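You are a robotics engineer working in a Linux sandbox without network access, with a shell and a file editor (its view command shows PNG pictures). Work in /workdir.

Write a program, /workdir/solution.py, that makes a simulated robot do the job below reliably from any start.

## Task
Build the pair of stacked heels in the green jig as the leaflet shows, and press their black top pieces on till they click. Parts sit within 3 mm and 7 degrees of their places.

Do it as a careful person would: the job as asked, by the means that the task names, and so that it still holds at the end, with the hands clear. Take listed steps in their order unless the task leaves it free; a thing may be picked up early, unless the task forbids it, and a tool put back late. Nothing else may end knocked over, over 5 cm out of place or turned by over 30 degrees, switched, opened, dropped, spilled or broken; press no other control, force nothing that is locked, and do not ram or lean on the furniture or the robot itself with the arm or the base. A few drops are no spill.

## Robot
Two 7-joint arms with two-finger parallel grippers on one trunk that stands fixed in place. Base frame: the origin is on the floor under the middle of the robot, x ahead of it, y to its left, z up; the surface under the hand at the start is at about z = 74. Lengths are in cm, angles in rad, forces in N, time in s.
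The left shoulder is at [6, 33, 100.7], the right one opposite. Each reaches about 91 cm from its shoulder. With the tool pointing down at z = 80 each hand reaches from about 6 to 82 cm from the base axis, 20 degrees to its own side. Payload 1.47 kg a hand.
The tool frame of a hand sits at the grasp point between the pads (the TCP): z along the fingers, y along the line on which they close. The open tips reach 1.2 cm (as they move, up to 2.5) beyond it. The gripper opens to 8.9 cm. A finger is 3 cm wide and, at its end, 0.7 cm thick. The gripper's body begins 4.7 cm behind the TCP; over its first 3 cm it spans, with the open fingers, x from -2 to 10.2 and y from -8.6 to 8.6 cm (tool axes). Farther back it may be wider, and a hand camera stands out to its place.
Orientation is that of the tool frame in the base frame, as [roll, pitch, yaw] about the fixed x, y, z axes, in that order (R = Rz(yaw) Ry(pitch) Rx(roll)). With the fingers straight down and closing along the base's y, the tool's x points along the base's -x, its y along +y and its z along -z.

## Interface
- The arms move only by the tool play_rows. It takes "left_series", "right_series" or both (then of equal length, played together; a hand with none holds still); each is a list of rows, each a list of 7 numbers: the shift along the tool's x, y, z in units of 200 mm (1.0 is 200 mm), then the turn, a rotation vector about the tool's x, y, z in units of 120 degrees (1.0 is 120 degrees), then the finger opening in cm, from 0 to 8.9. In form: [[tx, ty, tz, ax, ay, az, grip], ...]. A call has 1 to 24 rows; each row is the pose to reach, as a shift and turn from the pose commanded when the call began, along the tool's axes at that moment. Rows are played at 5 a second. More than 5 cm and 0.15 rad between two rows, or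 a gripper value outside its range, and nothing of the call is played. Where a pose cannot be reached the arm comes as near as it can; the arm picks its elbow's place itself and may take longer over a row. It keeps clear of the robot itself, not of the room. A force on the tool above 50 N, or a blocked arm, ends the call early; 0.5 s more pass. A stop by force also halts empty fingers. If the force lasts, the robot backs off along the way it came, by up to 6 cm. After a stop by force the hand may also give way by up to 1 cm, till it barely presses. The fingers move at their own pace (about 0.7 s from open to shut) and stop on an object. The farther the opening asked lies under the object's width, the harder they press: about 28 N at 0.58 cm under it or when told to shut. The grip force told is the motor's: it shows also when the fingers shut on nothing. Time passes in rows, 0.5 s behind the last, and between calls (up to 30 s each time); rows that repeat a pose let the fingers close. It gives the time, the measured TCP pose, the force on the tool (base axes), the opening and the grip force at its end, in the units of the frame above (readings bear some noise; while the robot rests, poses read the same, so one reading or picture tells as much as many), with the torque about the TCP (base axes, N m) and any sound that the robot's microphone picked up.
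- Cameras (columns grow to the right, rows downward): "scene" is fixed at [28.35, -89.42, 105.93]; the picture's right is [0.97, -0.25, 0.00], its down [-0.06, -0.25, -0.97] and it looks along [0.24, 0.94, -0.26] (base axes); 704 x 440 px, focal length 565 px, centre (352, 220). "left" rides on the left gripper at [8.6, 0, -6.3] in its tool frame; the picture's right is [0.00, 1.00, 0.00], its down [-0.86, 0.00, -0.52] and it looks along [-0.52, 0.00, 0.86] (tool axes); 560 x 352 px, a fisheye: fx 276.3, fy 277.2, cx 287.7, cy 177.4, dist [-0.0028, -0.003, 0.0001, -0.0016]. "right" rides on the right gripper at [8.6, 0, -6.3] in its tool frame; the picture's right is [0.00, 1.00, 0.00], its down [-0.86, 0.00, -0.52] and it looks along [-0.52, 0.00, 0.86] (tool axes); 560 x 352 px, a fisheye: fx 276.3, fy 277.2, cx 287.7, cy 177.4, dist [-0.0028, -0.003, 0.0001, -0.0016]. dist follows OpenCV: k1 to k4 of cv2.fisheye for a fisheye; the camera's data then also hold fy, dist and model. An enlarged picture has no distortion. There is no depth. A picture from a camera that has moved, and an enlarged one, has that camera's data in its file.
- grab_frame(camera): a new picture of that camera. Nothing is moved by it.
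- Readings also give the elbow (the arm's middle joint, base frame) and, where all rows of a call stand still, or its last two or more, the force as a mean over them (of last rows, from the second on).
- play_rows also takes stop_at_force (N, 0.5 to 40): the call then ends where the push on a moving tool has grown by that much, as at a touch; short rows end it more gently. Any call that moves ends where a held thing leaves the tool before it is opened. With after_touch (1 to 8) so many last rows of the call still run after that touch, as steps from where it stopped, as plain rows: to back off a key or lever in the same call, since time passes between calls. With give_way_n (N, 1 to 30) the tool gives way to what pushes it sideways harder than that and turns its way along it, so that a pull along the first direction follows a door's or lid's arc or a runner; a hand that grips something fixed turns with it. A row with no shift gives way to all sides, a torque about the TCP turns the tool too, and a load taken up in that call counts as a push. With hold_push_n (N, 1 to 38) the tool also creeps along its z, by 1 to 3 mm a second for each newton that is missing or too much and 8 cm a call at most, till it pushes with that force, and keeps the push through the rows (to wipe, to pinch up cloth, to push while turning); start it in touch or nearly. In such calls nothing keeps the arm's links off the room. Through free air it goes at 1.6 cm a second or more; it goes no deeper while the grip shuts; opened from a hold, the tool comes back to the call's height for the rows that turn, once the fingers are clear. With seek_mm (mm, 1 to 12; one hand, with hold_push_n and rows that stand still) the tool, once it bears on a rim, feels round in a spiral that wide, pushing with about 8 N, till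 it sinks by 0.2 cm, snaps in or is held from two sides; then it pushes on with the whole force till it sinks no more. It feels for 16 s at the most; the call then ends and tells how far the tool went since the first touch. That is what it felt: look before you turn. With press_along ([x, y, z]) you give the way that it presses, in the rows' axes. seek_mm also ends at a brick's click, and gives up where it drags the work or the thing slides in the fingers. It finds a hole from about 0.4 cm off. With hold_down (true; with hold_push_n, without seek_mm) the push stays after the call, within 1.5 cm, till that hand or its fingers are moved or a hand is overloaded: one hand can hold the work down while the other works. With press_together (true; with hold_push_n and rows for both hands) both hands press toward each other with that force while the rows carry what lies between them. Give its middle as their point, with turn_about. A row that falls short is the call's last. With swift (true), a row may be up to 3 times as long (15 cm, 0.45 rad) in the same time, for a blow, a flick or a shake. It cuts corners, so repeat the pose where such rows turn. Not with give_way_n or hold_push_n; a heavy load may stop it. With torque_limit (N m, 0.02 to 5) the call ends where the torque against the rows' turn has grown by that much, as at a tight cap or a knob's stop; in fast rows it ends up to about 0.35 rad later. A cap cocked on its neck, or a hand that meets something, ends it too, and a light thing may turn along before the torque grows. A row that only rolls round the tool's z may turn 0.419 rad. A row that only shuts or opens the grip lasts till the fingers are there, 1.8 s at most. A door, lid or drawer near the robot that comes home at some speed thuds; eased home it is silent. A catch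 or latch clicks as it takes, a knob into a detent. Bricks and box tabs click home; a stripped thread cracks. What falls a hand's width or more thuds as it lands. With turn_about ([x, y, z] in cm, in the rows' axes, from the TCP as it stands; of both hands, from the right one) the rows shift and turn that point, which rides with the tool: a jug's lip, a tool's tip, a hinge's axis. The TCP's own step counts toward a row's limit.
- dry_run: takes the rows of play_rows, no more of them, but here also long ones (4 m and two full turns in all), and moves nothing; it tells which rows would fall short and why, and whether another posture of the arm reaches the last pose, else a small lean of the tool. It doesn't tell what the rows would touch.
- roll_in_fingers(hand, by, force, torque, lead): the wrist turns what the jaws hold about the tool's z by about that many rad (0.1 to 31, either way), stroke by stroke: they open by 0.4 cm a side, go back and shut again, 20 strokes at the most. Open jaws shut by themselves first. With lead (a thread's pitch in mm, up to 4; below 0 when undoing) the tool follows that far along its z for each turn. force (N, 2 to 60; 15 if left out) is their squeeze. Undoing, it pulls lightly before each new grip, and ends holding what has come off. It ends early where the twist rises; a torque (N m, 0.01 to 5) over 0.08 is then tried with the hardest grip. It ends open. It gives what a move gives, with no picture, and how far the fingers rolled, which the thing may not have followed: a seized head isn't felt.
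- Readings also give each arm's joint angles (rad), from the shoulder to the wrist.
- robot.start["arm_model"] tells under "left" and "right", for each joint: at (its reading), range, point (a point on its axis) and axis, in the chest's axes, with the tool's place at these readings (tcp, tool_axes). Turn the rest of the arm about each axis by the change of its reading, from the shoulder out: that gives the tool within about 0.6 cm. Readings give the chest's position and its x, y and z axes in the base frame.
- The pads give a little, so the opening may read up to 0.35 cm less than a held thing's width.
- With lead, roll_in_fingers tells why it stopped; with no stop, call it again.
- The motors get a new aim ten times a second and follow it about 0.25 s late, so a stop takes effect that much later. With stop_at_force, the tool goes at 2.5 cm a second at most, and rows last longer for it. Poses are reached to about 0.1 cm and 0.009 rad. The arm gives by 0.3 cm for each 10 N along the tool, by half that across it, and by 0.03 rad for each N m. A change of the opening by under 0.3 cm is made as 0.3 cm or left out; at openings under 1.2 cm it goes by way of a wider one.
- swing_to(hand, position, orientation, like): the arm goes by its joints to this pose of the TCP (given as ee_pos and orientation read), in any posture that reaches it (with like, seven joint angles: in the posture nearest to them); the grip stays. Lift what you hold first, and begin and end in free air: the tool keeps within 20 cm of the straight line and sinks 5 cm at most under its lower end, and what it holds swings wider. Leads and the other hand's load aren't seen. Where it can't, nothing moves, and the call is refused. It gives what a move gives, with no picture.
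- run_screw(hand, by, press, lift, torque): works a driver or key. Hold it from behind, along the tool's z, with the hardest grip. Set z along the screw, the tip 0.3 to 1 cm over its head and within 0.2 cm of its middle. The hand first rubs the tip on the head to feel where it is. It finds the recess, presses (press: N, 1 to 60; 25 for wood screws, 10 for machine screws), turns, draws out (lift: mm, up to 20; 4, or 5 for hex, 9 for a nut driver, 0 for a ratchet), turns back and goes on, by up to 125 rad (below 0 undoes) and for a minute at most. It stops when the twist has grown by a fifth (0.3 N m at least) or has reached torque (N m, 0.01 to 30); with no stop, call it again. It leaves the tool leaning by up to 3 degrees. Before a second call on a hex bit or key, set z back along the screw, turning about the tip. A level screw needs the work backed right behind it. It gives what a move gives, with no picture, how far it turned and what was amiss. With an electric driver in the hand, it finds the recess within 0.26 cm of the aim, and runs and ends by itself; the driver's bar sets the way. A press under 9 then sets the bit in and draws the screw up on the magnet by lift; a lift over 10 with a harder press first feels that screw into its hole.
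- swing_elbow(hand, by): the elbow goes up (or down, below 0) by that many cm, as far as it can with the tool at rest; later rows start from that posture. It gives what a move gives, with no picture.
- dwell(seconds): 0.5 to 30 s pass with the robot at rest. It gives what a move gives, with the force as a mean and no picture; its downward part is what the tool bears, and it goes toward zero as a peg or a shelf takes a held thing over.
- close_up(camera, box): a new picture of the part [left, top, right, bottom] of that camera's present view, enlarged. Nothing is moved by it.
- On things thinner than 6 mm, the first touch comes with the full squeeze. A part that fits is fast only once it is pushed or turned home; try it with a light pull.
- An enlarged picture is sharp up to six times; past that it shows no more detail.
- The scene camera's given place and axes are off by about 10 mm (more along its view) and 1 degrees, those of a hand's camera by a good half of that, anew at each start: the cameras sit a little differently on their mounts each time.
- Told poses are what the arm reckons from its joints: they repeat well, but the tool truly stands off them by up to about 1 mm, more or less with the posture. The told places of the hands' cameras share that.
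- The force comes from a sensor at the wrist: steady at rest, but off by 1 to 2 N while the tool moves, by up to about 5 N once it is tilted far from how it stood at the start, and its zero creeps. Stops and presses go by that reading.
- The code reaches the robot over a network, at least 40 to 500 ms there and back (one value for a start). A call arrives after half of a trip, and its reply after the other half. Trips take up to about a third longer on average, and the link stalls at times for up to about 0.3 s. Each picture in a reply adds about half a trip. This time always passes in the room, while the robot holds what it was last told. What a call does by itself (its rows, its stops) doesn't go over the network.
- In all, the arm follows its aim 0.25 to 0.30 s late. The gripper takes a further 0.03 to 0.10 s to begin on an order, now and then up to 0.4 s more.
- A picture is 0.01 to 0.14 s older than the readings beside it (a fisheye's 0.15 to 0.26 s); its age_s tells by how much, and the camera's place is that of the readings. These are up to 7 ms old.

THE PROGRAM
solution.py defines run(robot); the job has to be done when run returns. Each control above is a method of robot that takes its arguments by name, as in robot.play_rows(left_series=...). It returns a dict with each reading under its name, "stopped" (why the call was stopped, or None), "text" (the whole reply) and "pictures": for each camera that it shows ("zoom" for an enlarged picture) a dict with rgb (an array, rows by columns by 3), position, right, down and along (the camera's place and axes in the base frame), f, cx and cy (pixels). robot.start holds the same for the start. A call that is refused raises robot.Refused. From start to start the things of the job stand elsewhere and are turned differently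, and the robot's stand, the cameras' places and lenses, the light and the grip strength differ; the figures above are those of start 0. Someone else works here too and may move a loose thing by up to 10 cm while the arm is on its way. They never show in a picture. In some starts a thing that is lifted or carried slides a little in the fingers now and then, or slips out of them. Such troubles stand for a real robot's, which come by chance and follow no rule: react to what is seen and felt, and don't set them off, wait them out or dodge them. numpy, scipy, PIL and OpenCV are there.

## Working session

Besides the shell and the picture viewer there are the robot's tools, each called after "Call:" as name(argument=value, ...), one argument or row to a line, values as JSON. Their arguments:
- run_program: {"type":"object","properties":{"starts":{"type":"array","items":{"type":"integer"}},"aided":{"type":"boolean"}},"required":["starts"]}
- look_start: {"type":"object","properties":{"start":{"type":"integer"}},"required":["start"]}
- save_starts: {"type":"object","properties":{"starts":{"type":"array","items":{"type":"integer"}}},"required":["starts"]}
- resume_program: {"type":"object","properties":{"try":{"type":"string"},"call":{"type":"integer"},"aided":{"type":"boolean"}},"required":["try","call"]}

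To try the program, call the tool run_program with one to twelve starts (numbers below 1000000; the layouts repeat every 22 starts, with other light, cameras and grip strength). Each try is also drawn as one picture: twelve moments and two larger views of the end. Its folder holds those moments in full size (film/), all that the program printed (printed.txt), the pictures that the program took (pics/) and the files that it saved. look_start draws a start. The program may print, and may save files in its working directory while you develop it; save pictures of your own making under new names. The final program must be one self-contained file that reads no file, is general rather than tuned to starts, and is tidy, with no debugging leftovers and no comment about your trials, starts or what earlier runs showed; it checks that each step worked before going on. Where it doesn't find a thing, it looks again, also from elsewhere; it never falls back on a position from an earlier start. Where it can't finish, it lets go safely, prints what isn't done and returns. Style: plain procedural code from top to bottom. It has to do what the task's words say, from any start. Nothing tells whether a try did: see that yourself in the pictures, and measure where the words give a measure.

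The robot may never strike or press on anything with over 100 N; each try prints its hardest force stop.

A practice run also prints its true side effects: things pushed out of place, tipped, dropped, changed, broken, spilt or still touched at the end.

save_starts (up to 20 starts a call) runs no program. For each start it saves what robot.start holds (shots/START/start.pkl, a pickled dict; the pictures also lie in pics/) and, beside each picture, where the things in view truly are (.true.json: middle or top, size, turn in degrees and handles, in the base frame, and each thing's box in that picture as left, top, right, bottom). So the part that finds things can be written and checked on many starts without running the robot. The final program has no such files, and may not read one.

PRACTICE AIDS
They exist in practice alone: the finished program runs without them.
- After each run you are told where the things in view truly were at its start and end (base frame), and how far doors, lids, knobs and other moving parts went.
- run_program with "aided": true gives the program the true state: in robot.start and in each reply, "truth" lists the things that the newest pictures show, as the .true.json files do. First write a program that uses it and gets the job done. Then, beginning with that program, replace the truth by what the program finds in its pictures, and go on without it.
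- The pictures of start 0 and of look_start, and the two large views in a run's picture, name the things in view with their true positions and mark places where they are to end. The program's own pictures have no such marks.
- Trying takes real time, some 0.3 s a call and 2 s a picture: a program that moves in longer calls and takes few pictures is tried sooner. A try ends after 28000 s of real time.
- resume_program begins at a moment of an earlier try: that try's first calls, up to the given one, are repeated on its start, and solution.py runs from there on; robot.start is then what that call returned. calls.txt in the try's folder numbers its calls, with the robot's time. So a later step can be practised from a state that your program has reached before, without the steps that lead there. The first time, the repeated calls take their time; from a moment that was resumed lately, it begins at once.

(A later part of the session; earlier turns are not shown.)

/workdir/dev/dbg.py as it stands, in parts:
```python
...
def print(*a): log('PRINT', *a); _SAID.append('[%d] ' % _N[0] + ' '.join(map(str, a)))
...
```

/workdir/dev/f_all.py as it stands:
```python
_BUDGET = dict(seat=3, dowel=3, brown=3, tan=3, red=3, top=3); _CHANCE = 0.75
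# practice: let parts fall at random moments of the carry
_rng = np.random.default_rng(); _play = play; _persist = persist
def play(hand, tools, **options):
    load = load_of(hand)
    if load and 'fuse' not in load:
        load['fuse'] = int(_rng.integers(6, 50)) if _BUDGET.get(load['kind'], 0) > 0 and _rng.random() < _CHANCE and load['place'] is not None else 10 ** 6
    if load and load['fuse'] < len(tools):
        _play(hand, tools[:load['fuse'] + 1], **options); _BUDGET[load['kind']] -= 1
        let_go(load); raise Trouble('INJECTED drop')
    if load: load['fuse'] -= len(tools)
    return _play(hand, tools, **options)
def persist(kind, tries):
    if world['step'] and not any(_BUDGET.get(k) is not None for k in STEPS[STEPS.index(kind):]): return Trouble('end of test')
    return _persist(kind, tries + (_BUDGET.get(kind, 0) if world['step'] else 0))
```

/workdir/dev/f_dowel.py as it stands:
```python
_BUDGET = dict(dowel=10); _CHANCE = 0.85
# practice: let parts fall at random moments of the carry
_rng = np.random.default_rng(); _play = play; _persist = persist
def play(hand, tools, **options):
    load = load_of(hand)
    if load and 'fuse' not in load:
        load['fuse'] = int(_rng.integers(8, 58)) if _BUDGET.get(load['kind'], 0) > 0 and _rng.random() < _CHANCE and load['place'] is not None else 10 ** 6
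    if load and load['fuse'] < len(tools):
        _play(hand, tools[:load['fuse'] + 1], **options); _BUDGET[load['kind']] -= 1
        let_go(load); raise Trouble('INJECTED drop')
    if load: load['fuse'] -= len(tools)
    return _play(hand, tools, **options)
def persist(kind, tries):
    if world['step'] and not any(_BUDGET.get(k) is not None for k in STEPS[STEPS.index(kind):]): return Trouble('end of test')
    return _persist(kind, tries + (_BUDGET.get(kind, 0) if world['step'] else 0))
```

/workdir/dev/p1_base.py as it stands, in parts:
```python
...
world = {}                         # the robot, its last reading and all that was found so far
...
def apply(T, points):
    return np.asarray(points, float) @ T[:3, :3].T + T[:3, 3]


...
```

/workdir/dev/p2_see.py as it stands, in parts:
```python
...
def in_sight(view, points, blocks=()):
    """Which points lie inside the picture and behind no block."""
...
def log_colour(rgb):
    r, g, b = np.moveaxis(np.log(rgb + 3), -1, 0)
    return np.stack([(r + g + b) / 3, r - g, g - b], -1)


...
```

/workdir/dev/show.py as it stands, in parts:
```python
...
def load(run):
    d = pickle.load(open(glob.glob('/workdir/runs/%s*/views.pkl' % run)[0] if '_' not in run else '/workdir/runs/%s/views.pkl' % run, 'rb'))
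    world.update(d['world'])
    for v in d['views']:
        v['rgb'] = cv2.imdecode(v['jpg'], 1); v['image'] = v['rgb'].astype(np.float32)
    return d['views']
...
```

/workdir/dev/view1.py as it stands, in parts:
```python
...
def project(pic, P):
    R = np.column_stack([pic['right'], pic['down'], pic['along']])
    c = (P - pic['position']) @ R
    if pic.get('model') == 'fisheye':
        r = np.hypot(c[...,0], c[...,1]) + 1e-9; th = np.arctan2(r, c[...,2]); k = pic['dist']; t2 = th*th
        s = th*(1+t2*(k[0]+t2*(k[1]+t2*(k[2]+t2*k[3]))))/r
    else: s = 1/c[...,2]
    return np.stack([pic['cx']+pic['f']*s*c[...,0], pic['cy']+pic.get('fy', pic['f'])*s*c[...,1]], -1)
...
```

Call:
run_program(
  starts=[31,32,33,44],
  aided=true,
)

```text
start 31: the program ran to its end; ended at 2739 s after 921 calls; force stops 0; side effects: none; picture: runs/018_start31/film.png
truly, at the start (base frame, cm): heel seat middle [56.2, 8.7, 74.7], turned 83.0 degrees; heel dowel middle [67.6, 20.1, 76.9], turned -117.0 degrees; heel dowel middle [65.3, 15.7, 76.9], turned -117.0 degrees; heel lift middle [47.8, 32.4, 74.5], turned -59.0 degrees; heel lift middle [72.6, -8.2, 74.5], turned 165.0 degrees; heel lift middle [45.8, 9.3, 74.5], turned -11.0 degrees; heel seat middle [73.2, -30.3, 74.7], turned -17.0 degrees; heel dowel middle [81.2, -31.3, 76.9], turned -89.0 degrees; heel dowel middle [81.3, -36.3, 76.9], turned -89.0 degrees; heel lift middle [45.1, -21.6, 74.5], turned -13.0 degrees; heel lift middle [69.5, -44.7, 74.5], turned 153.0 degrees; heel lift middle [37.8, -43.9, 74.5], turned -110.0 degrees; top piece middle [42.6, -7.1, 74.5], turned 34.0 degrees; top piece middle [53.5, -31.5, 74.5], turned -173.0 degrees; dowel holder middle [66.4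, 17.9, 75.0], turned -117.0 degrees
truly, at the end (base frame, cm): heel seat middle [61.3, -4.1, 75.7], turned -90.0 degrees; heel dowel middle [60.8, -5.2, 77.7], turned -161.0 degrees; heel dowel middle [60.8, -3.0, 77.7], turned 124.0 degrees; heel lift middle [61.2, -4.2, 77.0], turned -90.0 degrees; heel lift middle [61.1, -4.2, 78.0], turned -89.0 degrees; heel lift middle [60.3, 0.5, 77.9], turned 176.0 degrees; heel seat middle [61.3, -16.0, 75.7], turned -91.0 degrees; heel dowel middle [60.8, -17.2, 77.7], turned -63.0 degrees; heel dowel middle [60.9, -15.0, 77.7], turned -148.0 degrees; heel lift middle [61.2, -16.1, 77.0], turned -92.0 degrees; heel lift middle [61.1, -16.1, 78.0], turned 87.0 degrees; heel lift middle [61.0, -16.1, 79.0], turned -91.0 degrees; top piece middle [42.6, -7.1, 74.5], turned 34.0 degrees; top piece middle [53.5, -31.5, 74.5], turned -173.0 degrees; dowel holder middle [81.2, -33.8, 75.0], turned -89.0 degrees; dowel holder middle [66.4, 17.9, 75.0], turned -117.0 degrees
[614] Trouble: a red lift is not where it was.
[693] Trouble: a red lift cannot be found.
[775] Trouble: a red lift cannot be found.
[838] Trouble: a red lift is not where it was.
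[920] Trouble: a red lift cannot be found.
[920] Giving up: a red lift cannot be found.
[921] Not placed: 1 red lift, 2 top piece. Top pieces not pressed on: 2. | injected 12

start 32: the program ran to its end; ended at 1221 s after 440 calls; force stops 0; side effects: none; picture: runs/018_start32/film.png
truly, at the start (base frame, cm): heel seat middle [56.1, 26.5, 74.7], turned 110.0 degrees; heel dowel middle [74.2, 24.6, 76.9], turned -127.0 degrees; heel dowel middle [71.2, 20.6, 76.9], turned -127.0 degrees; heel lift middle [39.7, 36.4, 74.5], turned -103.0 degrees; heel lift middle [37.6, 6.4, 74.5], turned 169.0 degrees; heel lift middle [55.6, 46.2, 74.5], turned 99.0 degrees; heel seat middle [44.9, -7.3, 74.7], turned -27.0 degrees; heel dowel middle [66.8, -18.1, 76.9], turned -78.0 degrees; heel dowel middle [67.8, -22.9, 76.9], turned -78.0 degrees; heel lift middle [55.0, -22.0, 74.5], turned -66.0 degrees; heel lift middle [74.6, -3.8, 74.5], turned 155.0 degrees; heel lift middle [69.9, -32.6, 74.5], turned -91.0 degrees; top piece middle [43.8, 23.2, 74.5], turned 174.0 degrees; top piece middle [76.8, -21.1, 74.5], turned -111.0 degrees; dowel holder middle [72.7, 22.6, 75.0], turned -127.0 degrees
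truly, at the end (base frame, cm): heel seat middle [61.2, 5.9, 75.7], turned -90.0 degrees; heel dowel middle [60.8, 7.0, 77.7], turned -169.0 degrees; heel dowel middle [60.7, -5.0, 77.7], turned -179.0 degrees; heel lift middle [61.1, -6.1, 77.0], turned -89.0 degrees; heel lift middle [61.0, -6.1, 78.0], turned -88.0 degrees; heel lift middle [60.9, -6.1, 79.0], turned 92.0 degrees; heel seat middle [61.1, -6.1, 75.7], turned -90.0 degrees; heel dowel middle [60.7, 4.8, 77.7], turned -57.0 degrees; heel dowel middle [60.7, -7.2, 77.7], turned -71.0 degrees; heel lift middle [61.1, 5.9, 77.0], turned -91.0 degrees; heel lift middle [61.1, 5.9, 78.0], turned -91.0 degrees; heel lift middle [61.0, 5.9, 79.0], turned 88.0 degrees; top piece middle [60.8, -6.1, 80.1], turned -89.0 degrees; top piece middle [60.9, 5.9, 80.1], turned -93.0 degrees; dowel holder middle [67.3, -20.5, 75.0], turned -78.0 degrees; dowel holder middle [72.7, 22.6, 75.0], turned -127.0 degrees
[201] Trouble: the fingers did not get hold of a brown lift.
[226] Trouble: a brown lift is not where it was.
[318] Trouble: a red lift slipped out of the fingers.
[440] Both heels are built and their top pieces have clicked on. | injected 12

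start 33: the program ran to its end; ended at 1733 s after 645 calls; force stops 0; side effects: none; picture: runs/018_start33/film.png
truly, at the start (base frame, cm): heel seat middle [72.0, 21.0, 74.7], turned -101.0 degrees; heel dowel middle [60.6, 9.8, 76.9], turned -84.0 degrees; heel dowel middle [61.1, 4.8, 76.9], turned -84.0 degrees; heel lift middle [73.0, 3.7, 74.5], turned 155.0 degrees; heel lift middle [48.4, 7.2, 74.5], turned -150.0 degrees; heel lift middle [42.4, -11.9, 74.5], turned 72.0 degrees; heel seat middle [33.2, -24.5, 74.7], turned 55.0 degrees; heel dowel middle [74.4, -36.7, 76.9], turned -122.0 degrees; heel dowel middle [71.8, -40.9, 76.9], turned -122.0 degrees; heel lift middle [47.2, -21.1, 74.5], turned 112.0 degrees; heel lift middle [37.5, -44.3, 74.5], turned 162.0 degrees; heel lift middle [63.7, -51.5, 74.5], turned 36.0 degrees; top piece middle [47.2, 30.8, 74.5], turned 124.0 degrees; top piece middle [46.0, -35.2, 74.5], turned 103.0 degrees; dowel holder middle [60.8, 7.3, 75.0], turned -84.0 degrees
truly, at the end (base frame, cm): heel seat middle [61.2, -9.1, 75.7], turned -90.0 degrees; heel dowel middle [60.7, -22.1, 77.7], turned -77.0 degrees; heel lift middle [61.1, -9.0, 77.0], turned -88.0 degrees; heel lift middle [61.0, -21.0, 78.0], turned -90.0 degrees; heel lift middle [60.9, -9.0, 79.0], turned -88.0 degrees; heel seat middle [61.1, -21.0, 75.7], turned -90.0 degrees; heel dowel middle [60.7, -19.9, 77.7], turned -146.0 degrees; heel lift middle [61.1, -21.1, 77.0], turned -90.0 degrees; heel lift middle [61.0, -9.0, 78.0], turned -89.0 degrees; heel lift middle [60.9, -21.0, 79.0], turned -90.0 degrees; top piece middle [60.8, -21.0, 80.1], turned -90.0 degrees; top piece middle [60.8, -9.1, 80.1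], turned -89.0 degrees; dowel holder middle [73.1, -38.8, 75.0], turned -122.0 degrees; leaflet middle [90.6, -26.8, 87.3], turned -94.0 degrees
[504] Trouble: a top piece slipped out of the fingers.
[645] Both heels are built and their top pieces have clicked on. | injected 13

start 44: the program ran to its end; ended at 2535 s after 976 calls; force stops 0; side effects: none; picture: runs/018_start44/film.png
truly, at the start (base frame, cm): heel seat middle [77.3, 2.4, 74.7], turned -59.0 degrees; heel dowel middle [71.9, 25.6, 76.9], turned -61.0 degrees; heel dowel middle [74.3, 21.2, 76.9], turned -61.0 degrees; heel lift middle [35.1, 12.8, 74.5], turned 114.0 degrees; heel lift middle [39.7, 29.0, 74.5], turned 135.0 degrees; heel lift middle [39.7, 3.1, 74.5], turned -145.0 degrees; heel seat middle [49.0, -31.6, 74.7], turned -109.0 degrees; heel dowel middle [62.2, -22.0, 76.9], turned -57.0 degrees; heel dowel middle [65.0, -26.1, 76.9], turned -57.0 degrees; heel lift middle [42.0, -15.3, 74.5], turned 136.0 degrees; heel lift middle [64.8, -38.1, 74.5], turned -131.0 degrees; heel lift middle [49.3, -43.2, 74.5], turned -79.0 degrees; top piece middle [48.7, 45.1, 74.5], turned 101.0 degrees; top piece middle [78.8, -23.6, 74.5], turned 53.0 degrees; dowel holder middle [63.6, -24.1, 75.0], turned -57.0 degrees; dowel holder middle [73.1, 23.4, 75.0], turned -61.0 degrees
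truly, at the end (base frame, cm): heel seat middle [61.3, -6.0, 75.7], turned -90.0 degrees; heel lift middle [61.2, -6.0, 77.0], turned -89.0 degrees; heel lift middle [61.0, 6.1, 78.0], turned 89.0 degrees; heel lift middle [61.0, -6.0, 79.0], turned -89.0 degrees; heel seat middle [61.2, 6.1, 75.7], turned -90.0 degrees; heel lift middle [61.1, 6.1, 77.0], turned -90.0 degrees; heel lift middle [61.1, -6.0, 78.0], turned -89.0 degrees; heel lift middle [60.9, 6.0, 79.0], turned -91.0 degrees; top piece middle [60.8, 6.1, 80.1], turned -89.0 degrees; top piece middle [60.8, -6.3, 80.5], turned -32.0 degrees; dowel holder middle [63.6, -24.1, 75.0], turned -57.0 degrees; dowel holder middle [73.2, 23.4, 75.0], turned -61.0 degrees
[689] Trouble: a top piece cannot be found.
[759] Trouble: a top piece cannot be found.
[832] Trouble: a top piece cannot be found.
[903] Trouble: a top piece cannot be found.
[974] Trouble: a top piece cannot be found.
[974] Giving up: a top piece cannot be found.
[976] Not placed: 1 top piece. Top pieces not pressed on: 1. | injected 15
```

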